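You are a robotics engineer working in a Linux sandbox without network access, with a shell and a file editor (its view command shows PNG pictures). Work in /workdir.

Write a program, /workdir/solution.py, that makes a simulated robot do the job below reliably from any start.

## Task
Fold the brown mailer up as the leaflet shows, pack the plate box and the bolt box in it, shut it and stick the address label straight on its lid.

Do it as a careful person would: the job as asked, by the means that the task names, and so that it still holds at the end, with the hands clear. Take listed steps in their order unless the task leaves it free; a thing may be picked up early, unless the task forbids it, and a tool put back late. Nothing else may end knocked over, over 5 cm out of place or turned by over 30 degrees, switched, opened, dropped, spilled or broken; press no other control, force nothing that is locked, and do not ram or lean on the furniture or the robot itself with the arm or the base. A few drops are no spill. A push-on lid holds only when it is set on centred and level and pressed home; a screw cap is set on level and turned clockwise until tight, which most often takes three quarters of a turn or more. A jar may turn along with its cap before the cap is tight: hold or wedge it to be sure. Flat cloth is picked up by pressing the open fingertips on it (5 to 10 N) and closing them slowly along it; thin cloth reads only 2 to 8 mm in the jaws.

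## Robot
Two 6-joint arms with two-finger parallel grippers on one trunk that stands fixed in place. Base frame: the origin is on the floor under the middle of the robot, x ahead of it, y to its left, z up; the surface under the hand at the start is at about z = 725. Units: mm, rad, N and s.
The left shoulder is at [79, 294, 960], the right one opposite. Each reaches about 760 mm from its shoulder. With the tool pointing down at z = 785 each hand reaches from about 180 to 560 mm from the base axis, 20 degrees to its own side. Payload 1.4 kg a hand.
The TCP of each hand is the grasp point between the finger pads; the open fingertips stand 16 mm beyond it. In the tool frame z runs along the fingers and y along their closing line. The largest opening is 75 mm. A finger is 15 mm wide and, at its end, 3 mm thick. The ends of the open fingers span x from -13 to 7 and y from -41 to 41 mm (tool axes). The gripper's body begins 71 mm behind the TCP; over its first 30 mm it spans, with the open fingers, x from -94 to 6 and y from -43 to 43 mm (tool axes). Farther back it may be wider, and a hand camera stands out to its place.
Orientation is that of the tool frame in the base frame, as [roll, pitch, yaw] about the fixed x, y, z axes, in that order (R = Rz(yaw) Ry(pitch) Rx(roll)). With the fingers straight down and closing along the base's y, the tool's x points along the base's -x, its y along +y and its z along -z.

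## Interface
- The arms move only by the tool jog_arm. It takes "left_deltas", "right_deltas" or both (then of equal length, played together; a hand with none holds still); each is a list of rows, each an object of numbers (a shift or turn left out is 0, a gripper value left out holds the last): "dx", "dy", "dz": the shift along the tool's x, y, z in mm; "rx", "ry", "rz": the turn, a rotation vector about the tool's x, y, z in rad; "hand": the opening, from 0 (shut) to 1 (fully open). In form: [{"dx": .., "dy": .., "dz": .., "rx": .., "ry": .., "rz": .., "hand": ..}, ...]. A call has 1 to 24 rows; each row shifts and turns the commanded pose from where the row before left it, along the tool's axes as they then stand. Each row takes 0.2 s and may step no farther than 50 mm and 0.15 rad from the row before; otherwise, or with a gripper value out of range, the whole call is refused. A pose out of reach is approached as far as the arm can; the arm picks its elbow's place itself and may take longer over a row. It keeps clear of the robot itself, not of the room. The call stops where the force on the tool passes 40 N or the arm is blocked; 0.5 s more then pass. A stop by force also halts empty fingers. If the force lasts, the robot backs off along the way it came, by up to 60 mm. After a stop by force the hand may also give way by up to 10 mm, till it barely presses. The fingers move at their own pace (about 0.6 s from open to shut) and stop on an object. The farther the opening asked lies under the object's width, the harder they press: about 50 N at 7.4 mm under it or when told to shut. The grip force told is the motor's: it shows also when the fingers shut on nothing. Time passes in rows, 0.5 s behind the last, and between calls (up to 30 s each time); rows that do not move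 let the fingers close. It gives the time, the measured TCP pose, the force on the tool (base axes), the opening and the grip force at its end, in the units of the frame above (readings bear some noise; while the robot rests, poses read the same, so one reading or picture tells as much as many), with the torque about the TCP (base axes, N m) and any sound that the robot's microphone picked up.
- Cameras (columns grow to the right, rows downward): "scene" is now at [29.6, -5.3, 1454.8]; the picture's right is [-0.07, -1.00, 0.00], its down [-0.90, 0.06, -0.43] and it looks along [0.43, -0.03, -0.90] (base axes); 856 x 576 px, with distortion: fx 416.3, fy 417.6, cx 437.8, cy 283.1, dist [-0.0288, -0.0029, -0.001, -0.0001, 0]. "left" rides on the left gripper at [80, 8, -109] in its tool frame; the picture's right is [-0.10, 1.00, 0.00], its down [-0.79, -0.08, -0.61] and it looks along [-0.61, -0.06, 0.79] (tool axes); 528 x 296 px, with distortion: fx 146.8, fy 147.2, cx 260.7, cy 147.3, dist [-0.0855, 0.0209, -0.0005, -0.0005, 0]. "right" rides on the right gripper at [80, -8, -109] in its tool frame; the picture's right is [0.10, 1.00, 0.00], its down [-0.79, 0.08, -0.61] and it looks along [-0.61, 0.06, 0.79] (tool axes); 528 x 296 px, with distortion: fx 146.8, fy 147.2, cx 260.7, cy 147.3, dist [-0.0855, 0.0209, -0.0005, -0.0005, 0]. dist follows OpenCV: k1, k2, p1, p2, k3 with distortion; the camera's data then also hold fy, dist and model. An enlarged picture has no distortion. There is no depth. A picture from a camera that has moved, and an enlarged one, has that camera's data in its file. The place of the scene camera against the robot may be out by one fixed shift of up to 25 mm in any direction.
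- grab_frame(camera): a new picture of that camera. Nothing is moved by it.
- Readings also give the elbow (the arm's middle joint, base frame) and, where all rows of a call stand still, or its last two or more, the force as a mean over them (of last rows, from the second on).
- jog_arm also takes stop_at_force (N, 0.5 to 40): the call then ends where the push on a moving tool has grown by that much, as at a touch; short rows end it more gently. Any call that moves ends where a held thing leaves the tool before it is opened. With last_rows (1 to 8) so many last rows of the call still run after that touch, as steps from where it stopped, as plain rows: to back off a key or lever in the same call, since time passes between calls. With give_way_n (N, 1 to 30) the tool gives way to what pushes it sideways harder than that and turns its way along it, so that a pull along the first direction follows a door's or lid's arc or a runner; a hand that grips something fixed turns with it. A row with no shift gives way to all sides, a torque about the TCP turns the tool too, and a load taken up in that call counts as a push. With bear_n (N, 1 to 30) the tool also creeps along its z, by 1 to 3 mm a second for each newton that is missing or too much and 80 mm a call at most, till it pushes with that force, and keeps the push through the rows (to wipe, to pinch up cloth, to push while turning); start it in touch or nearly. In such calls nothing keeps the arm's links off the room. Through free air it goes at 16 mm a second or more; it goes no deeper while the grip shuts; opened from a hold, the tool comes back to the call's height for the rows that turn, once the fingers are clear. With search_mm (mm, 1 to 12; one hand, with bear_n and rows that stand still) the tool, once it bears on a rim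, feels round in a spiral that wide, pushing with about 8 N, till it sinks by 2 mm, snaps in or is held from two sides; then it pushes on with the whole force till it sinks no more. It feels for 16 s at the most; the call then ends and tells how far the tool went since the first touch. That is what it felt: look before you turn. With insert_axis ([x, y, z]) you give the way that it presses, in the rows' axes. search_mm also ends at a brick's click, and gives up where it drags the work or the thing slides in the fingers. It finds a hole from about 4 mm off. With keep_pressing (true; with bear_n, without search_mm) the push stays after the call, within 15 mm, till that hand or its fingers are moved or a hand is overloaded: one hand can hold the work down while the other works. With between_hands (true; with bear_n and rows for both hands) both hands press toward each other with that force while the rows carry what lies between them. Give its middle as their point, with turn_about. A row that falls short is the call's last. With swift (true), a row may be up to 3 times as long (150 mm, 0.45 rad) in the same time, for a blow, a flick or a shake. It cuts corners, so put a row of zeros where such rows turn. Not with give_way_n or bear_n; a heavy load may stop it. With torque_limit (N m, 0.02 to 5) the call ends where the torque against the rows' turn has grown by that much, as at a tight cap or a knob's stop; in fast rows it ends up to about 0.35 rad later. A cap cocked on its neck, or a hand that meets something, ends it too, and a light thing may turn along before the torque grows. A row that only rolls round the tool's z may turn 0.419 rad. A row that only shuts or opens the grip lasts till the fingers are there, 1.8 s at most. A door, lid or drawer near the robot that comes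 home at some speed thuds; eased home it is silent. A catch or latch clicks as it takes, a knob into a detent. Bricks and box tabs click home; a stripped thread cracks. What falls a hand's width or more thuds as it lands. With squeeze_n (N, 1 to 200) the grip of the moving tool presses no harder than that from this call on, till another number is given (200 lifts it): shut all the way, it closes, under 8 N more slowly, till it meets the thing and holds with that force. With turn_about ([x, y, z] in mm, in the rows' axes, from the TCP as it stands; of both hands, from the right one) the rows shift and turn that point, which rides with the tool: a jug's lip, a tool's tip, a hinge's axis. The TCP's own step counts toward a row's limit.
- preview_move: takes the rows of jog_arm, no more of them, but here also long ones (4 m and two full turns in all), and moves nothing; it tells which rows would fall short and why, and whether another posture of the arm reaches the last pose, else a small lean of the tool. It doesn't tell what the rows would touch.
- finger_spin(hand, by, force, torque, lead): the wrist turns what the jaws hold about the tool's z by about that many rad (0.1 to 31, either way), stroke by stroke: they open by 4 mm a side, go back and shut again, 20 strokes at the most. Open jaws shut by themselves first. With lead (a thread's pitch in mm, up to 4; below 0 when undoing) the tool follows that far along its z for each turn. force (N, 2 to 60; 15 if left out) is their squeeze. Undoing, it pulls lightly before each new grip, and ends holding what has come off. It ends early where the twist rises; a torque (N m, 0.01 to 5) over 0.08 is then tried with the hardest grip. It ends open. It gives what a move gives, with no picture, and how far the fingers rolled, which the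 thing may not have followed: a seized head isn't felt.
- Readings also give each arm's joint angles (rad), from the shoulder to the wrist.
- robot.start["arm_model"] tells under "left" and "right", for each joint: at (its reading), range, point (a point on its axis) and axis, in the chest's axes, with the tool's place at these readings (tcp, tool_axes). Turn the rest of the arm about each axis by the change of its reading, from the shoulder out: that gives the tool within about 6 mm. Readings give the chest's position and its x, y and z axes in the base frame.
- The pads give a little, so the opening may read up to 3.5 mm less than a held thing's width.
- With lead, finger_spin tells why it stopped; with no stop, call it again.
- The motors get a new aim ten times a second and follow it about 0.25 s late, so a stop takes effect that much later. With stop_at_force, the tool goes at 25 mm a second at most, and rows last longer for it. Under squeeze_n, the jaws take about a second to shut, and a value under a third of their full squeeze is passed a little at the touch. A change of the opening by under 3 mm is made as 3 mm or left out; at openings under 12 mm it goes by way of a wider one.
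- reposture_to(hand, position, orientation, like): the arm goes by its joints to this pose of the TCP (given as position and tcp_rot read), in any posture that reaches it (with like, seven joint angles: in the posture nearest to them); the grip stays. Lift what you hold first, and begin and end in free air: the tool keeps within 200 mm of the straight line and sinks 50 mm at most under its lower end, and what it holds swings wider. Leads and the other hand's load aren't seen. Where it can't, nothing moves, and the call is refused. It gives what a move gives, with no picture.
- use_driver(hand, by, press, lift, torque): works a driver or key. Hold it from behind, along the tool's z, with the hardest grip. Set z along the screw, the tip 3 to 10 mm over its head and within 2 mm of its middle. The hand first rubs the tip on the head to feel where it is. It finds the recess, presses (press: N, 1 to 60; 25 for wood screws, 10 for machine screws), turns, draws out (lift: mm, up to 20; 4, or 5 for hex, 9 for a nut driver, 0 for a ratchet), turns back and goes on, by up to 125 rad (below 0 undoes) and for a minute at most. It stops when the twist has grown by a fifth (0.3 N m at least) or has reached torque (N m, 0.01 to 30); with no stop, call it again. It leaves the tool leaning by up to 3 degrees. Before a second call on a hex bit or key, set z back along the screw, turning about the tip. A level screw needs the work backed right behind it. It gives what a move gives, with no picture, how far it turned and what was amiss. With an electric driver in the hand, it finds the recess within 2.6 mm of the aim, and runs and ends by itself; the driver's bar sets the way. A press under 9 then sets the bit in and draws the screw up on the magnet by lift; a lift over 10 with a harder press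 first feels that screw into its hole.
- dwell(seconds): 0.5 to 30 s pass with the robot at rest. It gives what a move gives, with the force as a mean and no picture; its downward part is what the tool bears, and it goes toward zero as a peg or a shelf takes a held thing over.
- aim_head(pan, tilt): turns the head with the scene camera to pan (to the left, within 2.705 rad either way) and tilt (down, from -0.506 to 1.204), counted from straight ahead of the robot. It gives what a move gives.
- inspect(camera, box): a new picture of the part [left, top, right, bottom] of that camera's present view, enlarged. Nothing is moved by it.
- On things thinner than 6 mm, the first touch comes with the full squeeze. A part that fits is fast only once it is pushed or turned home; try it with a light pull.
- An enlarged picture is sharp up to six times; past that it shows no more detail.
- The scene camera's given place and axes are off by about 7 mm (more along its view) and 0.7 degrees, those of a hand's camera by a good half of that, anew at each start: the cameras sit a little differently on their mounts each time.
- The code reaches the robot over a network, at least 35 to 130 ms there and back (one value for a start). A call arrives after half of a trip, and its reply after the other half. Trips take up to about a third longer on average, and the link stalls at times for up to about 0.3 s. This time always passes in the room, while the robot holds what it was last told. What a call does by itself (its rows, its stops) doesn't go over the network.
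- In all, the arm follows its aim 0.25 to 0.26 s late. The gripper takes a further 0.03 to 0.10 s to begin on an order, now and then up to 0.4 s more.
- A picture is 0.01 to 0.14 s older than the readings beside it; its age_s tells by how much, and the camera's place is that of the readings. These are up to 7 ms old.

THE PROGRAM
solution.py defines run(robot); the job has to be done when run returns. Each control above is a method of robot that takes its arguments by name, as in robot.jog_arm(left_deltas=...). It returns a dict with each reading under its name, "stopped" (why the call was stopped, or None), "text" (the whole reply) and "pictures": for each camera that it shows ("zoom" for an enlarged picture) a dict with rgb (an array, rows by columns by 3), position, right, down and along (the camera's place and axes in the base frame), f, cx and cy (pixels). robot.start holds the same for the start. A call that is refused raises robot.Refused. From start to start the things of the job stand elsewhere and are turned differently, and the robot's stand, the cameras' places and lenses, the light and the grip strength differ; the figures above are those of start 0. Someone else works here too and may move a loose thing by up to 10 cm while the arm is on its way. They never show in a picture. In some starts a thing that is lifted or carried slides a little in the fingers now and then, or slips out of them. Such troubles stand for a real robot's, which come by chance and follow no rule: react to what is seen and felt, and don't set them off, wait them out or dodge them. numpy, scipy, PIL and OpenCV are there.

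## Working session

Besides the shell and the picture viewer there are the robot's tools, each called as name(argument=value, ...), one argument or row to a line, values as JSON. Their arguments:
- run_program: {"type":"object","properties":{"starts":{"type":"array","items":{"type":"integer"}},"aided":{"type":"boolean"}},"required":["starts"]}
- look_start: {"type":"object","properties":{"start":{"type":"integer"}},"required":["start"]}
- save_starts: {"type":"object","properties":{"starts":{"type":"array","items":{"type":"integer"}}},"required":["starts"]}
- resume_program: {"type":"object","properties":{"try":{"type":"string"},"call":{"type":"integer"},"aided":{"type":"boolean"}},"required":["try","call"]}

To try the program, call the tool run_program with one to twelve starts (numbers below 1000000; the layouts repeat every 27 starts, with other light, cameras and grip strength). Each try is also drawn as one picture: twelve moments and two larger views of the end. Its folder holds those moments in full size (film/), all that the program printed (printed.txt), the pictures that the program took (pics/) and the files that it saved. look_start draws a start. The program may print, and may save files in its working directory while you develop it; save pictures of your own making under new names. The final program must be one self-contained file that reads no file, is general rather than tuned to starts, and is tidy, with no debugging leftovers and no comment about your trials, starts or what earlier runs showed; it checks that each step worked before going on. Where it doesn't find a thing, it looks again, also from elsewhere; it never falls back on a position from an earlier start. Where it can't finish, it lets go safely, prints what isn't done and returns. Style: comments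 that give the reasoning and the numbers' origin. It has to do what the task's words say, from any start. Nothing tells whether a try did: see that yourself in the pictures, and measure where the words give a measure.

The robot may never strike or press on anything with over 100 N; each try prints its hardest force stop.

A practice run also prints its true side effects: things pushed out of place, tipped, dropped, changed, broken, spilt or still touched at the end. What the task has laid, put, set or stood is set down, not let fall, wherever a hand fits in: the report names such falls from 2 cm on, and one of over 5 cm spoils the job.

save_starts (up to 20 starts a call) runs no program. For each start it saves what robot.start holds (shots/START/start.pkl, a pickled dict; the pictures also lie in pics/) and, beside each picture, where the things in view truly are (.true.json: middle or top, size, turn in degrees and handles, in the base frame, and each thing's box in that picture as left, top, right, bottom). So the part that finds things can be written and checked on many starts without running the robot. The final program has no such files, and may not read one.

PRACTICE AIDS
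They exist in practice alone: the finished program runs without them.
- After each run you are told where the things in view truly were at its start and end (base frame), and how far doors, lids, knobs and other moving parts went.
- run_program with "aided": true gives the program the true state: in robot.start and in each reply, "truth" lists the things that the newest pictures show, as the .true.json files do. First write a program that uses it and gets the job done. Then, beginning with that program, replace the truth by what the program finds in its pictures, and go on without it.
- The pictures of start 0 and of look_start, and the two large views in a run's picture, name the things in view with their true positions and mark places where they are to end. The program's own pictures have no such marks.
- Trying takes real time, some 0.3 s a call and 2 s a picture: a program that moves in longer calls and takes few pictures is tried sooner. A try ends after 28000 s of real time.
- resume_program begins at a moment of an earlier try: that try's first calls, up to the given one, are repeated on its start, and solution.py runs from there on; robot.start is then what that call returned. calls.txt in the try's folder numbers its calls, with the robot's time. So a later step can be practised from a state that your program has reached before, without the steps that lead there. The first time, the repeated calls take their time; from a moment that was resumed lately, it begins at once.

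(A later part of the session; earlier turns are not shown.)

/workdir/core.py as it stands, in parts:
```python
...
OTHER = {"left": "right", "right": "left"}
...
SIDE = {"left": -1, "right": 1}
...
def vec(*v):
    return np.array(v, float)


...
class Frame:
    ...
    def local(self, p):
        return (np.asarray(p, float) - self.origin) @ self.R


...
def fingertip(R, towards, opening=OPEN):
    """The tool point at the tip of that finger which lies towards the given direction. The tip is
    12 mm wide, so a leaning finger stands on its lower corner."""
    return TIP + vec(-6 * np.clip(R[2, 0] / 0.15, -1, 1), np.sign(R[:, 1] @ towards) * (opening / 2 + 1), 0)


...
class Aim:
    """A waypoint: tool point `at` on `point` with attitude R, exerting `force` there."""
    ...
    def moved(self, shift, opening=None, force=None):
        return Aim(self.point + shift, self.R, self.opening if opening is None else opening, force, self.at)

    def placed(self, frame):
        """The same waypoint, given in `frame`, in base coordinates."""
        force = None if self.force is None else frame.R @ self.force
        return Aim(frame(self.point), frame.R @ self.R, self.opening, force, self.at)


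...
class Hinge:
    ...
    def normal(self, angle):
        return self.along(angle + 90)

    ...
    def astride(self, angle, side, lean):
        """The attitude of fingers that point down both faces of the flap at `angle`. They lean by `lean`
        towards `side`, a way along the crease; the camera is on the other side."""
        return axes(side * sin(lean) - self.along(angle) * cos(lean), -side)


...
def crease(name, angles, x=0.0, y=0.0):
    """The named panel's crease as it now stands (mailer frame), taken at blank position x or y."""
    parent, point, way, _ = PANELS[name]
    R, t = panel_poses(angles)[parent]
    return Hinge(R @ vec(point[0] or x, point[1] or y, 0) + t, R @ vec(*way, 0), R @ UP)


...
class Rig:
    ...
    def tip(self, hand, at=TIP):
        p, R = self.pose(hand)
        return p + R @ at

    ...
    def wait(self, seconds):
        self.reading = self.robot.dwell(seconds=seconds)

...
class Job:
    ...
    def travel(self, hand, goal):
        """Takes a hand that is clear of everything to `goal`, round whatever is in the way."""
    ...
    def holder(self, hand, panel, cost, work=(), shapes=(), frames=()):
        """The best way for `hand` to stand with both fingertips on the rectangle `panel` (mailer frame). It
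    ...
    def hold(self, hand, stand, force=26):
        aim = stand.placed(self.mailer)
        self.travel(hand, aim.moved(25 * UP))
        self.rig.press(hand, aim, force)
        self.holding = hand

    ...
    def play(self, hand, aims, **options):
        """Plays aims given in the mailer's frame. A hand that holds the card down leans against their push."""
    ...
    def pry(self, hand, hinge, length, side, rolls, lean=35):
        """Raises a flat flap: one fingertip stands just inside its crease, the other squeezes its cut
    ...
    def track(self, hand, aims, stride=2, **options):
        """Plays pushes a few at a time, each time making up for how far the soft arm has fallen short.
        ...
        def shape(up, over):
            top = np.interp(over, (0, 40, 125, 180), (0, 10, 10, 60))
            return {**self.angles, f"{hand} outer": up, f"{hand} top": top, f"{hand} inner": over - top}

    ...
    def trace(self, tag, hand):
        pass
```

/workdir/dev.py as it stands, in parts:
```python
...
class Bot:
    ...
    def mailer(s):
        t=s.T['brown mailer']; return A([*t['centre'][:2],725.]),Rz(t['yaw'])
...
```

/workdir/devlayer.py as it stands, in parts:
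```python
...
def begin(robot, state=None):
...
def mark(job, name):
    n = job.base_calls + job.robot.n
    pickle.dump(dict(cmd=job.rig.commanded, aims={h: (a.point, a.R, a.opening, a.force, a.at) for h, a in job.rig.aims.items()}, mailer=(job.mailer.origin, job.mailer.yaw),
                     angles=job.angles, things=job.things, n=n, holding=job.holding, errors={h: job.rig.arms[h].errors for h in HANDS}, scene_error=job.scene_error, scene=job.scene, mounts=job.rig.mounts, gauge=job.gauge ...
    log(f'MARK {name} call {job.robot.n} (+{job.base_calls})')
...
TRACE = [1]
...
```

```bash
cd /workdir && cat devlayer.py exp.py build.sh last.sh dry.py
```

```text
# ================= development layer =================
import os, sys, json, pickle
sys.path.insert(0, '/workdir')
import dev
from dev import log
np.set_printoptions(precision=0, suppress=True, linewidth=200)
Job.dry = 'DRY' in os.environ
TRUTH = {}
SHORT = {'front wall': 'front', 'back wall': 'back', 'outer wall': 'outer', 'wall top': 'top', 'inner wall': 'inner', 'lid wing': 'wing', 'tuck flap': 'tuck'}
def pname(n):
    n = n.replace('brown mailer ', '')
    for a, b in SHORT.items(): n = n.replace(a, b)
    return n
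def sname(n): return pname(n).replace('left ', 'L').replace('right ', 'R').replace('front ear', 'fe').replace('back ear', 'be')
class Counted:
    def __init__(s, robot): s._r = robot; s.n = 0; s.start = robot.start; s.Refused = robot.Refused; s.take(robot.start)
    def take(s, r):
        for t in r.get('truth') or []: TRUTH[t['name']] = t
        if r.get('truth'): LAST[0] = r['truth']
    def __getattr__(s, k):
        f = getattr(s._r, k)
        def g(*a, **kw):
            r = f(*a, **kw); s.n += 1; s.take(r); return r
        return g
VERB = [0]
_jog = Rig.jog
def jog(s, **kw):
    _jog(s, **kw); r = s.reading
    extra = [l for l in r['text'].split('\n') if l and not l.startswith(('left_', 'right_', 'chest', 'time', 'head', 'left joints', 'right joints'))]
    if extra: log(f"{r['time_s']:.0f}s", *[e[:200] for e in extra])
Rig.jog = jog
_go = Rig.go
def go(s, paths, **kw):
    ln = sys._getframe(1); ln = ln.f_back if ln.f_code.co_name in ('play', 'touch', 'press') else ln
    where = f"{ln.f_code.co_name}:{ln.f_lineno}"
    if Job.dry:
        for h, path in paths.items():
            path = path if isinstance(path, list) else [path]
            m = s.margin(h, *stack(path)).min()
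            cm = [s.arms[h].command(a) for a in path]
            mc = s.margin(h, np.array([c[0] for c in cm]), np.array([c[1] for c in cm])).min()
            g = min(gap(arm_balls(s.arms[h], *c, a.opening or 0), arm_balls(s.arms[OTHER[h]], *s.commanded[OTHER[h]], s.opening(OTHER[h]))) for a, c in zip(path, cm)) if h == list(paths)[0] else 99
            if min(m, mc) < 0.08 or g < 15: log('WARN', where, h, f'margin {m:.2f} cmd {mc:.2f} gap {g:.0f}')
    if Job.dry and JOB.mailer is not None and ln.f_code.co_name != 'travel':
        for h, path in paths.items():
            if h == JOB.holding: continue
            path = path if isinstance(path, list) else [path]
            for a in path:
                c, r = s.balls(h, a, a.opening if a.opening is not None else s.opening(h)); far = np.linalg.norm(c - a.point, axis=1) > 50
                for n, cloud in JOB.things.items():
                    d = (cKDTree(cloud).query(c)[0] - r).min()
                    if d < 10: log('NEAR', where, h, n, f'{d:.0f}', JOB.mailer.local(a.point))
                for n in PANELS:
                    d = (cKDTree(JOB.mailer(card_points(JOB.angles, [n]))).query(c[far])[0] - r[far]).min()
                    if d < 6: log('NEAR', where, h, n, f'{d:.0f}', JOB.mailer.local(a.point))
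    _go(s, paths, **kw)
    if VERB[0]:
        log(f"{s.reading['time_s']:.0f}s {where}", *[f"{h[0]} e{JOB.mailer.R.T @ (s.tip(h, s.aims[h].at) - s.aims[h].point)} F{JOB.mailer.R.T @ s.force(h)} w{s.opening(h):.0f}" for h in paths])
Rig.go = go
def note(s, *t): log('  ', *t)
Job.note = note
STRIP = []
def addstrip(rgb, tag):
    im = cv2.resize(np.ascontiguousarray(rgb[:, :, ::-1]), (480, 323), interpolation=cv2.INTER_AREA)
    im = (255 * (im / 255.) ** 0.7).astype('uint8'); cv2.putText(im, f'{len(STRIP)} {tag}', (5, 22), 0, 0.7, (0, 255, 255), 2); STRIP.append(im)
    k = (len(STRIP) - 1) // 12 * 12; L = STRIP[k:]; L = L + [im * 0] * (-len(L) % 4)
    cv2.imwrite(f'strip{k // 12}.jpg', np.vstack([np.hstack(L[i:i + 4]) for i in range(0, len(L), 4)]))
def snap(s, tag='', at=(0, 0, 50), half=120, cam='scene', box=None):
    if s.dry: return
    if cam == 'scene':
        if not hasattr(s, '_scene'): s._scene = s.robot.grab_frame(camera='scene')['pictures']['scene']
        u, v = dev.project(s._scene, s.mailer(*at))[0]; hv = half * 576 / 856
        u = np.clip(u, half, 856 - half); v = np.clip(v, hv, 575 - hv); box = [u - half, v - hv, u + half, v + hv]
    r = s.robot.inspect(camera=cam, box=[int(b) for b in box]) if box is not None else s.robot.grab_frame(camera=cam)
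    addstrip(r['pictures']['zoom' if box is not None else cam]['rgb'], tag); tr = r.get('truth') or []
    log(f"SNAP {len(STRIP) - 1} {s.rig.reading['time_s']:.0f}s {tag}:", *sorted(f"{sname(t['name'])}={t['now']:.0f}" for t in tr if 'now' in t and abs(t['now']) > 1.5),
        *[f"| {t['centre']} yaw {t['yaw']:.0f} tilt {t['tilt']}" for t in tr if t['name'] == 'brown mailer'])
Job.snap = snap
def block(centre, yaw, size):
    g = np.meshgrid(*[np.linspace(-a / 2, a / 2, int(a / 12) + 2) for a in size])
    return Frame(centre, yaw)(np.stack(g, -1).reshape(-1, 3))
def true_look(s, fresh=True):
    if s.dry and s.mailer is not None: return
    if fresh and not s.dry: s.robot.grab_frame(camera='scene')
    t = TRUTH['brown mailer']; s.mailer = Frame([*t['centre'][:2], 725.], t['yaw'])
    for k in ('plate box', 'bolt box'):
        if k in TRUTH: t = TRUTH[k]; s.things[k] = block(t['centre'], t['yaw'], t['size'])
    if 'address label' in TRUTH and 'feeder' not in s.things:
        t = TRUTH['address label']; f = Frame([*t['centre'][:2], 762], t['yaw'])
        s.things['feeder'] = np.vstack([block(f(0, 46, 0), f.yaw, (120, 118, 75)), block(f(0, 0, 38), f.yaw, (90, 75, 1))])
    for n, t in TRUTH.items():
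        if 'now' in t: s.angles[pname(n)] = t['now']
def shift(job, hand, spot, goal, n=8):
    a = job.mailer
    job.slide(hand, spot, [Frame(a.origin + (goal.origin - a.origin) * t, a.yaw + wrap(goal.yaw - a.yaw) * t) for t in np.linspace(0, 1, n)[1:]])
def begin(robot, state=None):
    global JOB
    robot = Counted(robot); robot.start = dict(robot.start)
    if 'arm_model' not in robot.start: robot.start['arm_model'] = pickle.load(open('/workdir/shots/0/start.pkl', 'rb'))['arm_model']
    if 'scene' not in robot.start.get('pictures', {}) or 'left' not in robot.start['pictures']: robot.start['pictures'] = pickle.load(open('/workdir/shots/0/start.pkl', 'rb'))['pictures']
    JOB = job = Job(robot); job.base_calls = 0; job.gauge = None
    if state:
        d = pickle.load(open(state, 'rb'))
        job.rig.commanded = d['cmd']; job.rig.aims = {h: Aim(*a) for h, a in d['aims'].items()}; job.mailer = Frame(*d['mailer']); job.angles = d['angles']; job.things = d['things']; job.base_calls = d['n']; job.holding = d.get('holding')
        for h, e in d.get('errors', {}).items(): job.rig.arms[h].errors = e
        job.scene_error = d.get('scene_error', job.scene_error); job.scene = d.get('scene', job.scene); job.rig.mounts = d.get('mounts', job.rig.mounts); job.gauge = d.get('gauge')
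        for k, v in d['truth'].items(): TRUTH.setdefault(k, v)
        if Job.dry: robot._r.set(d['cmd'], d['open'])
    return job
def mark(job, name):
    n = job.base_calls + job.robot.n
    pickle.dump(dict(cmd=job.rig.commanded, aims={h: (a.point, a.R, a.opening, a.force, a.at) for h, a in job.rig.aims.items()}, mailer=(job.mailer.origin, job.mailer.yaw),
                     angles=job.angles, things=job.things, n=n, holding=job.holding, errors={h: job.rig.arms[h].errors for h in HANDS}, scene_error=job.scene_error, scene=job.scene, mounts=job.rig.mounts, gauge=job.gauge, truth=TRUTH, open={h: job.rig.opening(h) for h in HANDS}), open(f'{name}.pkl', 'wb'))
    log(f'MARK {name} call {job.robot.n} (+{job.base_calls})')
def overlay(job, view, card, tag=''):
    im = np.ascontiguousarray(view.rgb.astype('uint8')); k = 960 / im.shape[1]; im = cv2.resize(im, None, fx=k, fy=k, interpolation=cv2.INTER_CUBIC)
    keep, points, pixels, normals, on = card.rim(view)
    for p, o in zip(pixels, on): cv2.circle(im, tuple(np.round(((p + .5) * k - .5) * 8).astype(int)), 12, (0, 0, 255) if o else (255, 0, 0), -1, cv2.LINE_AA, 3)
    addstrip(im, tag)
def shown(job, views, card):
    if SHOW[0]:
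        for v in views: overlay(job, v, card, 'look')
    log('      true', *sorted(f"{sname(t['name'])}={t['now']:.0f}" for t in LAST[0] if 'now' in t and abs(t['now']) > 1.5), *[f"| err {job.mailer.origin[:2] - t['centre'][:2]} {wrap(job.mailer.yaw - t['yaw']):.1f} at {t['centre']}" for t in LAST[0] if t['name'] == 'brown mailer'])
SHOW = [1]; LAST = [[]]
Job.shown = shown
_look = Job.look
Job.look = lambda s, *a, **k: 1.0 if s.dry else _look(s, *a, **k)
def true_things(job):
    m, a = job.mailer, dict(job.angles); job.mailer = None; true_look(job, False)
    if m is not None: job.mailer, job.angles = m, a
def tr(job, tag, hand='left', cam=True):
    r = job.rig.reading
    tag = f"{tag} w{r[hand + '_gripper_width']:.0f} F{job.mailer.R.T @ job.rig.force(hand)}"
    if cam: job.snap(tag, cam=hand, box=[170, 90, 360, 218])
    else: job.snap(tag)

TRACE = [1]
Job.trace = lambda job, tag, hand: tr(job, tag, hand, TRACE[0] == 2) if TRACE[0] else None
if Job.dry:
    _pose = Rig.pose
    Rig.pose = lambda s, h: (s.aims[h].tcp, s.aims[h].R) if hasattr(s, 'aims') else _pose(s, h)
def home(job):
    for h in HANDS: job.travel(h, job.home(h))
def guarded(f):
    def run(robot):
        if Job.dry: return f(robot)
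        try: f(robot)
        except Exception as e:
            import traceback
            log('CRASH', repr(e)[:200], *[f'{t.name}:{t.lineno}' for t in traceback.extract_tb(e.__traceback__)][1:])
            try: JOB.snap('crash')
            except Exception: pass
    return run
@guarded
def run(robot):
    job = begin(robot, '/workdir/runs/058_start10/righted.pkl'); rig = job.rig; TRACE[0] = 1
    palm = vec(6, 0, -71)
    for h in HANDS: rig.commanded[h] = rig.read(h)
    for k in range(9):
        R = rig.read('left')[1]
        d = R.T @ vec(1.0, 0, -3)
        rig.jog(left_deltas=[dict(dx=d[0], dy=d[1], dz=d[2], hand=13 / 75)], squeeze_n=200)
        job.trace(f"palm {job.mailer.local(rig.tip('left', palm))} tip {job.mailer.local(rig.tip('left'))}", 'left')
        if rig.reading['stopped']: break
#!/bin/bash
# ./build.sh exp.py : core + dev layer + experiment -> solution.py
cd /workdir; cat src/[a-y]_*.py > core.py
if [ -n "$1" ]; then cat core.py devlayer.py $1 > solution.py; else cat core.py src/z_*.py > solution.py; fi
#!/bin/bash
d=$(ls -dt /workdir/runs/*/ | head -1); echo $d; cut -c1-${W:-260} $d/log.txt | tail -${1:-100}; for f in $d/strip*.jpg; do [ -f $f ] && cp $f /workdir/tmp/; done; true
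import sys,glob,runpy,os,time
sys.path.insert(0,'/workdir')
from dev import *
class Fake:
    class Refused(Exception): pass
    def __init__(s,n):
        s.start=pickle.load(open(f'/workdir/shots/{n}/start.pkl','rb'))
        T={t['name']:t for f in glob.glob(f'/workdir/shots/{n}/pics/*.true.json') for t in json.load(open(f))['things']}
        s.start['truth']=list(T.values()); s.r=dict(s.start); s.r.pop('truth')
        s.c={h:pose(s.r,h) for h in('left','right')}; s.n=0; s.r['text']=''; s.rows=0
    def set(s,c,w):
        s.c=dict(c)
        for h in w: s.r[h+'_gripper_width']=w[h]
    def jog_arm(s,**kw):
        s.n+=1
        for h in s.c:
            for i,w in enumerate(kw.get(h+'_deltas',[])):
                p,R=s.c[h]; d=A([w.get(a,0) for a in('dx','dy','dz')]); v=A([w.get(a,0) for a in('rx','ry','rz')])
                assert np.linalg.norm(d)<=50 and np.linalg.norm(v)<=.15
                s.c[h]=p+R@d,R@rot(v); s.r['time_s']+=.2
                if 'hand' in w: s.r[h+'_gripper_width']=75*w['hand']
            p=s.c[h][0].copy(); s.r[h+'_position']=list(p); s.r[h+'_tcp_rot']=list(Ro.from_matrix(s.c[h][1]).as_euler('xyz'))
        s.r['time_s']+=.6
        return dict(s.r)
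    def grab_frame(s,camera): return dict(pictures=s.start['pictures'])
    def inspect(s,camera,box): return dict(s.r,pictures={'zoom':s.start['pictures'][camera]})
    def dwell(s,seconds): s.r['time_s']+=seconds; return dict(s.r)
    def aim_head(s,**k): return dict(s.r)
os.makedirs('/workdir/tmp/dry',exist_ok=True); os.chdir('/workdir/tmp/dry'); os.system('rm -f *'); os.environ['DRY']='1'
f=Fake(int(sys.argv[1])); t=time.time()
try: runpy.run_path('/workdir/solution.py')['run'](f); print('dry ok',f.n,'calls',round(f.r['time_s']),'s; cpu',round(time.time()-t,1))
finally: os.system("grep -E '%s' log.txt"%(sys.argv[2] if len(sys.argv)>2 else 'WARN|holder|attempt [0-9][0-9]'))
```

```bash
cd /workdir && cat > exp.py <<'EOF'
@guarded
def run(robot):
    job = begin(robot, '/workdir/runs/057_start10/pried.pkl'); rig = job.rig; TRACE[0] = 0
    self = job; hand = 'left'; over = 140
    s = SIDE[hand]
    side = vec(-s, 0, 0)
    self.pry(hand, crease("front", {}, x=s * 45), 62, side, (26, 46))
    self.angles["front"] = 25
    hinge = crease("front", {}, x=s * 70)
    def finger(point, attack, force=None):
        R = hinge.astride(attack, side, 38)
        return Aim(point, R, 40, force, fingertip(R, hinge.flat, 40))
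    entry = [finger(hinge.at(0, r, -z), 60) for r, z in ((76, 36), (72, 8), (52, 8))]
    at = lambda a, f=6: finger(hinge.at(a, np.interp(a, (20, 60), (52, 45)), np.interp(a, (20, 60), (12, 2.5))), np.interp(a, (50, 130), (60, 90)), np.interp(a, (25, 50), (2, f)) * hinge.normal(a))
    arc = [at(a) for a in np.linspace(32, over, 14)]
    self.travel(hand, entry[0].placed(self.mailer))
    self.hold(OTHER[hand], self.holder(OTHER[hand], (-100, 100, 0, 58), lambda x, y: abs(x + s * 30) + 2 * y, entry + arc[::2] + [at(165)], [{"front": a} for a in (90, 120, over, 165)]))
    self.play(hand, entry, step=10)
    self.track(hand, arc, step=10)
    mark(job, 'f140')
    TRACE[0] = 1
    job.trace('140', hand)
    for a, f in ((146, 8), (152, 10), (158, 12), (164, 14), (168, 18)):
        self.play(hand, [at(a, f)], step=6)
        job.trace(f'{a} {job.mailer.local(rig.tip(hand, at(a).at)) - at(a).point}', hand)
    self.rig.wait(8)
    job.trace('waited', hand)
    self.play(hand, [a.moved(0) for a in arc[:3:-1]] + [arc[4].moved(vec(0, -10, 50))], step=15)
    job.trace('released', hand)
    self.rig.wait(3)
    job.trace('released', hand)
EOF
./build.sh exp.py && python3 dry.py 10 'WARN|holder|attempt [0-9][0-9]|NEAR|pusher'
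```

```text
WARN pry:1046 left margin 0.56 cmd -0.10 gap 385
WARN pry:1047 left margin 0.57 cmd -0.07 gap 399
WARN travel:939 left margin -0.00 cmd -0.02 gap 334
   holder right free 20 at [47. 18.  3.] z [ -0.  -0. -10.] x [ -0. -10.   0.]
WARN run:1433 left margin -0.00 cmd -0.02 gap 93
dry ok 31 calls 84 s; cpu 0.8
```

resume_program(
  try="057_start10",
  call=108,
  aided=true,
)

```text
start 10: the program ran to its end; ended at 269 s after 44 calls; force stops 0; side effects: kit box is still touched; picture: runs/064_start10/film.png
truly, at the start (base frame, mm): brown mailer middle [394.0, 21.0, 726.0], turned -90.0 degrees; plate box middle [336.0, 366.0, 735.0], turned -179.0 degrees; brown mailer inside top [398.0, 21.0, 728.0], turned -90.0 degrees; bolt box middle [536.0, 351.0, 734.0], turned 176.0 degrees; address label middle [570.0, -256.0, 800.0], turned -124.0 degrees; brown mailer left inner wall middle [394.0, 230.0, 726.0], turned to 0.0 degrees (shut 90.0, open 0.0); brown mailer left wall top middle [394.0, 196.0, 726.0], turned to 0.0 degrees (shut 90.0, open 0.0); brown mailer left outer wall middle [394.0, 161.0, 726.0], turned to 0.0 degrees (shut 90.0, open 0.0); brown mailer right front ear middle [302.0, -111.0, 726.0], turned to -0.0 degrees (shut 90.0, open 0.0); brown mailer front wall middle [301.0, 21.0, 726.0], turned to 0.0 degrees (shut 90.0, open 0.0); brown mailer left front ear middle [302.0, 153.0, 726.0], turned to -0.0 degrees (shut 90.0, open 0.0); brown mailer left back ear middle [486.0, 153.0, 726.0], turned to 0.0 degrees (shut 90.0, open 0.0); brown mailer right outer wall middle [394.0, -119.0, 726.0], turned to 0.0 degrees (shut 90.0, open 0.0); brown mailer right wall top middle [393.0, -154.0, 726.0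], turned to 0.0 degrees (shut 90.0, open 0.0); brown mailer right inner wall middle [393.0, -188.0, 726.0], turned to 0.0 degrees (shut 90.0, open 0.0); brown mailer right back ear middle [485.0, -112.0, 726.0], turned to 0.0 degrees (shut 90.0, open 0.0)
truly, at the end (base frame, mm): brown mailer middle [399.0, 18.0, 726.0], turned -90.0 degrees; plate box middle [336.0, 366.0, 735.0], turned -179.0 degrees; brown mailer inside top [403.0, 18.0, 728.0], turned -90.0 degrees; bolt box middle [536.0, 351.0, 734.0], turned 176.0 degrees; address label middle [570.0, -256.0, 800.0], turned -124.0 degrees; brown mailer back wall middle [492.0, 18.0, 727.0], turned to 0.1 degrees (shut 90.0, open 0.0); brown mailer right outer wall middle [399.0, -122.0, 727.0], turned to 0.4 degrees (shut 90.0, open 0.0); brown mailer right back ear middle [491.0, -115.0, 727.0], turned to 0.0 degrees (shut 90.0, open 0.0); brown mailer left front ear middle [308.0, 150.0, 732.0], turned to 0.0 degrees (shut 90.0, open 0.0); brown mailer front wall middle [307.0, 18.0, 732.0], turned to 10.2 degrees (shut 90.0, open 0.0); brown mailer right wall top middle [399.0, -157.0, 727.0], turned to -0.6 degrees (shut 90.0, open 0.0); brown mailer left outer wall middle [399.0, 158.0, 727.0], turned to 0.3 degrees (shut 90.0, open 0.0); brown mailer right front ear middle [308.0, -115.0, 732.0], turned to 0.0 degrees (shut 90.0, open 0.0); brown mailer lid middle [584.0, 17.0, 727.0], turned to -0.1 degrees (shut 90.0, open 0.0); brown mailer right inner wall middle [399.0, -190.0, 737.0], turned to 19.9 degrees (shut 90.0, open 0.0); brown mailer left wall top middle [399.0, 193.0, 727.0], turned to -0.2 degrees (shut 90.0, open 0.0)
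truly, parts that move: brown mailer left inner wall turns from 90 (shut) to 0 (open) degrees: 0 at the start, -0.6 to 42.4 on the way, 15.6 at the end; brown mailer left wall top turns from 90 (shut) to 0 (open) degrees: 0 at the start, -0.2 to 12.4 on the way, -0.2 at the end; brown mailer left outer wall turns from 90 (shut) to 0 (open) degrees: 0 at the start, -0.1 to 0.3 on the way, 0.3 at the end; brown mailer right front ear turns from 90 (shut) to 0 (open) degrees: -0 at the start, -0.3 to -0 on the way, 0 at the end; brown mailer front wall turns from 90 (shut) to 0 (open) degrees: 0 at the start, 0 to 51.1 on the way, 10.2 at the end; brown mailer left front ear turns from 90 (shut) to 0 (open) degrees: -0 at the start, -0.2 to -0 on the way, 0 at the end; brown mailer left back ear turns from 90 (shut) to 0 (open) degrees: 0 at the start, 0 to 1 on the way, 1 at the end; brown mailer right outer wall turns from 90 (shut) to 0 (open) degrees: 0 at the start, -0.1 to 0.4 on the way, 0.4 at the end
```

```bash
cd /workdir && W=220 ./last.sh 40 | grep -v travel; ls runs/064_start10; tail -50 runs/064_start10/calls.txt | cut -c1-150
```

```text
/workdir/runs/064_start10/
   holder right free 20 at [47. 18.  3.] z [ -0.  -0. -10.] x [ -0. -10.   0.]
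MARK f140 call 26 (+108)
SNAP 0 244s 140 w40 F[-0. -1.  0.]: Linner=16 front=10 | [399.0, 18.0, 726.0] yaw -90 tilt 0
SNAP 1 246s 146 [-11.  27.  -8.] w40 F[-0. -2.  1.]: Linner=16 front=10 | [399.0, 18.0, 726.0] yaw -90 tilt 0
SNAP 2 247s 152 [-16.  24. -13.] w40 F[ 0. -1.  0.]: Linner=16 front=10 | [399.0, 18.0, 726.0] yaw -90 tilt 0
SNAP 3 248s 158 [-20.  20. -18.] w40 F[ 0. -1.  0.]: Linner=16 front=10 | [399.0, 18.0, 726.0] yaw -90 tilt 0
SNAP 4 250s 164 [-20.  18. -15.] w40 F[-2. -1.  6.]: Linner=16 front=10 | [399.0, 18.0, 726.0] yaw -90 tilt 0
SNAP 5 252s 168 [-21.  17. -14.] w40 F[-1. -1. 12.]: Linner=16 front=10 | [399.0, 18.0, 726.0] yaw -90 tilt 0
SNAP 6 260s waited w40 F[-1. -1. 11.]: Linner=16 front=10 | [399.0, 18.0, 726.0] yaw -90 tilt 0
SNAP 7 265s released w40 F[ 0.  1. -1.]: Rinner=20 front=10 | [399.0, 18.0, 726.0] yaw -90 tilt 0
SNAP 8 269s released w40 F[-1. -0. -0.]: Rinner=20 front=10 | [399.0, 18.0, 726.0] yaw -90 tilt 0
calls.txt
f140.pkl
film
film.png
log.txt
pics
printed.txt
solution.py
strip0.jpg
103 181.3 s inspect
104 182.5 s jog_arm
105 185.2 s jog_arm
106 185.3 s inspect
107 188.2 s jog_arm
108 188.3 s inspect
109 191.4 s jog_arm
110 192.6 s jog_arm
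111 194.9 s jog_arm
112 197.5 s jog_arm
113 198.3 s jog_arm
114 204.4 s jog_arm
115 207.1 s jog_arm
116 208.4 s jog_arm
117 209.8 s jog_arm
118 211.1 s jog_arm
119 213.4 s jog_arm
120 214.6 s jog_arm
121 217.2 s jog_arm
122 222.7 s jog_arm
123 223.5 s jog_arm
124 227.2 s jog_arm
125 229.7 s jog_arm
126 232.5 s jog_arm
127 234.7 s jog_arm
128 237.0 s jog_arm
129 238.2 s jog_arm
130 239.4 s jog_arm
131 240.5 s jog_arm
132 241.7 s jog_arm
133 242.8 s jog_arm
134 243.9 s jog_arm
135 244.0 s grab_frame
136 244.1 s inspect
137 245.8 s jog_arm
138 245.9 s inspect
139 247.0 s jog_arm
140 247.1 s inspect
141 248.4 s jog_arm
142 248.5 s inspect
143 249.9 s jog_arm
144 250.1 s inspect
145 251.6 s jog_arm
146 251.8 s inspect
147 260.4 s dwell
148 260.5 s inspect
149 264.8 s jog_arm
150 264.9 s inspect
151 268.6 s dwell
152 268.7 s inspect
```

View /workdir/runs/064_start10/strip0.jpg

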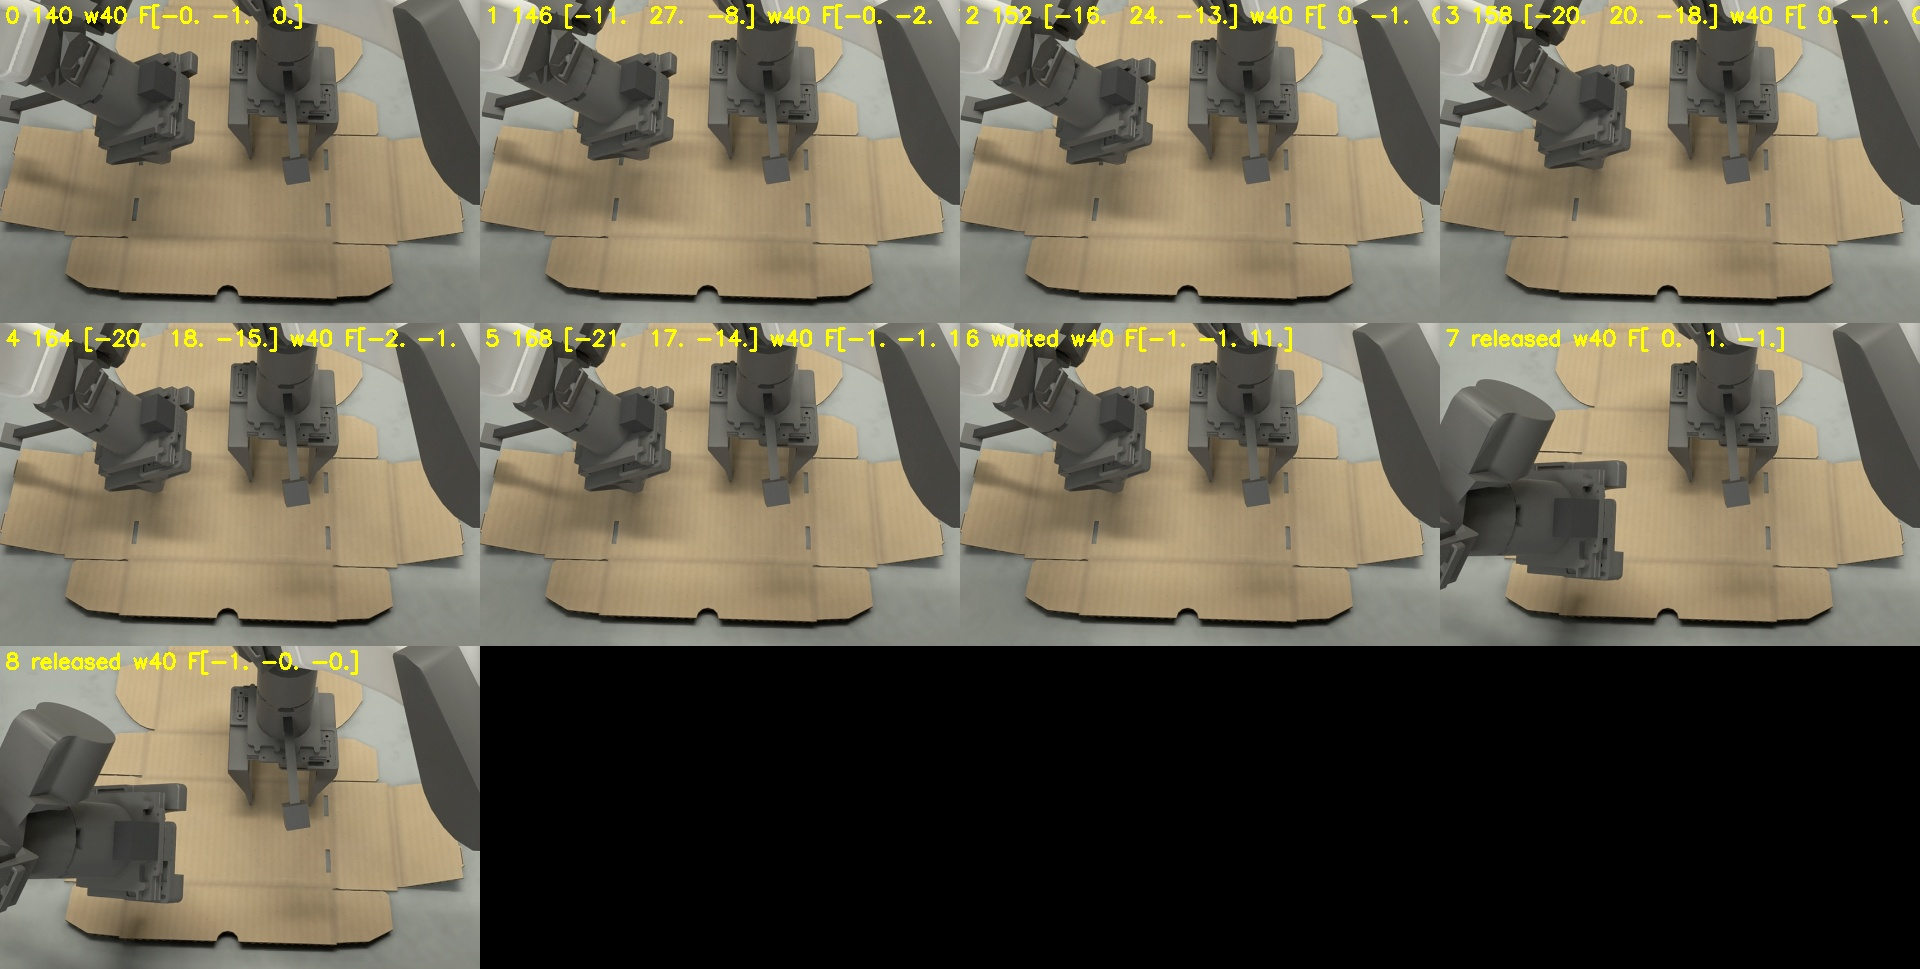

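```bash
cd /workdir && sed -n '/^@guarded/,$p' runs/057_start10/solution.py; cut -c1-220 runs/057_start10/log.txt | grep -v travel | head -50; diff <(sed -n '/def fold_front/,/def fold_back/p' runs/057_start10/solution.py) <(sed -n '/def fold_front/,/def fold_back/p' src/n_fold.py)
```

```text
@guarded
def run(robot):
    job = begin(robot, '/workdir/runs/048_start10/placed.pkl'); rig = job.rig; VERB[0] = 0; TRACE[0] = 0
    def home():
        for h in HANDS: job.travel(h, job.home(h))
    TRACE[0] = 1
    for h in HANDS:
        job.start_side(h); job.travel(h, job.home(h))
    TRACE[0] = 0
    job.look(**{f'{h}_{w}': 10 for h in HANDS for w in ('top', 'inner')})
    mark(job, 'pried')
    job.fold_front('left'); home(); job.look(front=8)
    mark(job, 'front')
    job.slide('right', Frame(vec(379, 21, 725), -90)); home(); job.look(place=(10, 3))
    job.fold_back('left'); home(); job.look(back=8, lid=4, left_wing=15)
    mark(job, 'back')
    for hand in HANDS:
        job.fold_ears(hand)
        home()
        job.look(front=8, back=8, lid=4, **{f'{hand}_{w}_ear': 15 for w in ('front', 'back')})
    mark(job, 'ears')
    TRACE[0] = 1
    job.roll_side('left')
    home()
    job.look(front=8, back=8, lid=4)
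    mark(job, 'left')
SNAP 0 141s rolled w65 F[-1. -0. 24.]: Linner=15 Ltop=12 | [417.0, 17.0, 727.0] yaw -90 tilt 0
SNAP 1 145s again w65 F[ 2.  0. 21.]: | [417.0, 17.0, 727.0] yaw -90 tilt 0
SNAP 2 148s rolled w62 F[-1. -0. 25.]: Linner=42 Ltop=3 | [417.0, 17.0, 727.0] yaw -90 tilt 0
SNAP 3 152s off w75 F[-1. -1.  0.]: Linner=16 | [416.0, 18.0, 727.0] yaw -90 tilt 0
SNAP 4 173s rolled w62 F[ 1. -1. 26.]: Linner=16 Rinner=22 Rtop=5 | [416.0, 15.0, 727.0] yaw -89 tilt 0
SNAP 5 178s again w63 F[-0.  0. 21.]: Linner=16 Rinner=5 | [415.0, 15.0, 727.0] yaw -89 tilt 0
SNAP 6 181s rolled w61 F[ 1.  1. 24.]: Linner=16 Rinner=49 Rtop=2 | [416.0, 15.0, 727.0] yaw -89 tilt 0
SNAP 7 185s off w75 F[ 1. -1. -0.]: Linner=16 Rinner=21 | [415.0, 15.0, 727.0] yaw -90 tilt 0
   look share 0.92 moved [-1. -2.] 0.1 left top=7~6.7 left inner=9~7.1 right top=9~6.7 right inner=11~7.1
      true Linner=16 Rinner=21 | err [-5.  6.] 1.0 at [415.0, 15.0, 727.0]
MARK pried call 38 (+70)
   holder right free 28 at [47. 18.  3.] z [ -0.  -0. -10.] x [ -0. -10.   0.]
   look share 0.89 moved [-2.  1.] -1.4 front=79~0.4 left top=7~1.3 left inner=9~1.4 right top=9~1.3 right inner=11~1.4
      true Linner=16 Rinner=21 | err [-6.  5.] 0.6 at [416.0, 18.0, 727.0]
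MARK front call 70 (+70)
   holder right free 68 at [ 7. 34.  3.] z [ -0.  -0. -10.] x [-5. -9.  0.]
   look share 0.88 moved [-1.  8.] -1.3 front=79~0.4 left top=7~1.4 left inner=9~1.4 right top=9~1.3 right inner=11~1.4
      true Linner=16 Rinner=21 | err [-5.  6.] 0.7 at [392.0, 16.0, 727.0]
   holder right free 12 at [ -7. -25.   3.] z [  0.   2. -10.] x [ -0. -10.  -2.]
   holder right free 6 at [154. -19.   3.] z [-4.  0. -9.] x [-9.  0.  4.]
   look share 0.86 moved [0. 1.] 1.1 front=78~0.3 back=78~0.7 left wing=8~1.7 left top=7~1.4 left inner=9~1.4 right top=9~1.3 right inner=11~1.4
      true Linner=16 Lwing=6 Rinner=21 | err [-5.  6.] 0.8 at [393.0, 16.0, 727.0]
MARK back call 126 (+70)
   holder right free 15 at [118. -10.   3.] z [  0.   0. -10.] x [10.  0.  0.]
   pusher cost 31 0/52/-84 0/52/-84 0/52/-84 16/52/-80 16/52/-80 16/52/-80 16/52/-80 33/52/-63 33/52/-63 49/52/-47 49/52/-47 49/52/-47 49/52/-35 49/52/-35
   pusher cost 106 28/26/-15 40/39/-26 40/39/-42 40/39/-42 40/39/-42 40/39/-42 28/26/-35 28/26/-35 28/26/-35 28/26/-35 28/26/-35 28/26/-35 0/13/-20 0/13/-41
   look share 0.92 moved [ 0. -1.] -0.1 front=72~1.1 back=69~0.9 left front ear=90~0.8 left back ear=95~0.7 left wing=8~1.3 left top=7~1.3 left inner=9~1.4 right top=9~1.3 right inner=12~1.4
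      true Lbe=95 Lfe=90 Linner=16 Lwing=6 Rinner=21 | err [-6.  6.] 0.7 at [393.0, 16.0, 727.0]
   holder left free 31 at [-142.  -19.    3.] z [  0.   0. -10.] x [10.  0.  0.]
   pusher cost 123 98/52/2 100/39/2 100/39/2 100/39/2 120/39/22 147/52/38 147/52/38 147/52/38 160/39/46 160/39/46 160/39/46 160/39/46 160/39/46 160/39/46
   pusher cost 113 138/26/-159 120/39/-158 140/39/-138 140/39/-138 140/39/-138 140/39/-138 140/39/-138 138/26/-141 138/26/-141 138/26/-141 138/26/-141 166/26/-131 166/26/-131 166/26/-131
   look share 0.89 moved [-1.  4.] 1.7 front=72~0.9 back=59~1.2 lid=-3~2.0 left front ear=90~0.7 left back ear=95~1.5 left wing=8~1.4 left top=7~1.3 left inner=9~1.4 right front ear=99~0.8 right back ear=91~15.0 right to
      true Lbe=95 Lfe=90 Linner=16 Lwing=6 Rfe=100 Rinner=21 | err [-6.  5.] 0.4 at [397.0, 18.0, 727.0]
MARK ears call 180 (+70)
   holder right free 8 at [43.  0.  3.] z [  1.   2. -10.] x [-5. -8. -2.]
SNAP 14 572s entered w0 F[-5. -2.  1.]: Lbe=95 Lfe=90 Linner=16 Rfe=100 back=58 front=72 | [397.0, 17.0, 726.0] yaw -89 tilt 0
SNAP 15 574s miss [-1.  1. -2.] bias -2 w0 F[ 0.  0. -2.]: Lbe=95 Lfe=90 Linner=16 Rfe=100 back=58 front=72 | [397.0, 17.0, 726.0] yaw -89 tilt 0
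SNAP 16 576s miss [-1.  2. -4.] bias -3 w28 F[0. 1. 0.]: Lbe=95 Lfe=90 Linner=16 Rfe=100 back=58 front=72 | [397.0, 17.0, 726.0] yaw -89 tilt 0
SNAP 17 577s miss [ 1.  2. -4.] bias -3 w67 F[ 0.  1. -1.]: Lbe=95 Lfe=90 Linner=16 Rfe=100 back=58 front=72 | [397.0, 17.0, 726.0] yaw -89 tilt 0
SNAP 18 579s miss [0. 7. 2.] bias -3 w75 F[-0.  2. -2.]: Lbe=95 Lfe=90 Linner=16 Lwing=6 Rfe=100 back=58 front=72 | [397.0, 17.0, 726.0] yaw -89 tilt 0
SNAP 19 581s miss [ 0. 14.  9.] bias -5 w75 F[-1. -1.  1.]: Lbe=95 Lfe=90 Linner=16 Rfe=100 back=58 front=72 | [397.0, 17.0, 726.0] yaw -89 tilt 0
SNAP 20 583s miss [10. 17. 11.] bias -11 w75 F[-0. -1. -0.]: Lbe=95 Lfe=90 Linner=16 Rfe=100 back=58 front=72 | [397.0, 17.0, 726.0] yaw -89 tilt 0
SNAP 21 584s miss [15. 17.  5.] bias -16 w53 F[-2. -1.  1.]: Lbe=95 Lfe=90 Linner=16 Rfe=100 back=58 front=72 | [397.0, 17.0, 726.0] yaw -89 tilt 0
SNAP 22 585s miss [ 7. 12. -5.] bias -16 w45 F[-2. -1.  0.]: Lbe=95 Lfe=90 Linner=16 Rfe=100 back=58 front=72 | [397.0, 17.0, 726.0] yaw -89 tilt 0
SNAP 23 586s miss [-4.  7. -7.] bias -12 w32 F[-1. -0.  0.]: Lbe=95 Lfe=90 Linner=16 Rfe=100 back=58 front=72 | [397.0, 17.0, 726.0] yaw -89 tilt 0
SNAP 24 587s miss [-12.  -0.  -5.] bias -3 w16 F[-0. -0.  1.]: Lbe=95 Lfe=90 Linner=16 Rfe=100 back=58 front=72 | [397.0, 17.0, 726.0] yaw -89 tilt 0
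SNAP 25 589s shut w0 F[ 0.  1. -0.]: Lbe=95 Lfe=88 Linner=16 Rfe=100 back=58 front=72 | [397.0, 17.0, 726.0] yaw -89 tilt 0
SNAP 26 590s shift -5 w0 F[-0. -1.  1.]: Lbe=95 Lfe=89 Linner=16 Rfe=100 back=58 front=72 | [397.0, 17.0, 726.0] yaw -89 tilt 0
SNAP 27 592s shift 5 w0 F[ 1.  1. -0.]: Lbe=95 Lfe=85 Linner=16 Rfe=100 back=58 front=72 | [397.0, 17.0, 726.0] yaw -89 tilt 0
SNAP 28 593s shift 0 w0 F[-0.  0.  0.]: Lbe=95 Lfe=86 Linner=16 Rfe=100 back=58 front=72 | [397.0, 17.0, 726.0] yaw -89 tilt 0
```

```bash
cd /workdir && ls runs/064_start10/film runs/064_start10/pics | head -50; sed -n 100,145p runs/057_start10/calls.txt | cut -c1-80 | tr '\n' ';'; sed -n 1,3p runs/064_start10/printed.txt
```

```text
runs/064_start10/film:
00_126s.png
01_133s.png
02_150s.png
03_158s.png
04_171s.png
05_181s.png
06_204s.png
07_217s.png
08_230s.png
09_243s.png
10_260s.png
11_269s.png

runs/064_start10/pics:
137_zoom.json
137_zoom.png
169_scene.json
169_scene.png
170_zoom.json
170_zoom.png
172_zoom.json
172_zoom.png
174_zoom.json
174_zoom.png
176_zoom.json
176_zoom.png
178_zoom.json
178_zoom.png
180_zoom.json
180_zoom.png
183_zoom.json
183_zoom.png
185_zoom.json
185_zoom.png
187_zoom.json
187_zoom.png
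100 177.6 s jog_arm;101 177.7 s inspect;102 181.1 s jog_arm;103 181.3 s inspect;104 182.5 s jog_arm;105 185.2 s jog_arm;106 185.3 s inspect;107 188.2 s jog_arm;108 188.3 s inspect;109 191.5 s jog_arm;110 192.8 s jog_arm;111 195.0 s jog_arm;112 197.6 s jog_arm;113 198.5 s jog_arm;114 204.5 s jog_arm;115 206.7 s jog_arm;116 208.0 s jog_arm;117 209.4 s jog_arm;118 210.6 s jog_arm;119 213.4 s jog_arm;120 214.6 s jog_arm;121 217.3 s jog_arm;122 222.7 s jog_arm;123 223.6 s jog_arm;124 227.2 s jog_arm;125 229.7 s jog_arm;126 232.5 s jog_arm;127 234.6 s jog_arm;128 236.8 s jog_arm;129 238.4 s jog_arm;130 239.6 s jog_arm;131 240.6 s jog_arm;132 242.0 s jog_arm;133 243.5 s jog_arm;134 244.7 s jog_arm;135 253.3 s dwell;136 257.1 s jog_arm;137 259.7 s jog_arm;138 263.2 s jog_arm;139 266.6 s jog_arm;140 266.8 s inspect;141 270.6 s jog_arm;142 273.0 s jog_arm;143 274.5 s jog_arm;144 277.3 s jog_arm;145 278.3 s jog_arm;
```

```bash
cd /workdir && python3 -c "
import cv2,numpy as np,glob
fs=sorted(glob.glob('runs/064_start10/film/*.png'))[5:10]
ims=[cv2.imread(f) for f in fs]; print(ims[0].shape)
h,w=ims[0].shape[:2]
ims=[cv2.resize(i,(640,int(640*h/w))) for i in ims]
cv2.imwrite('tmp/a.jpg',np.vstack([np.hstack(ims[0:2]),np.hstack(ims[2:4])]))"
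```

```text
(400, 640, 3)
```

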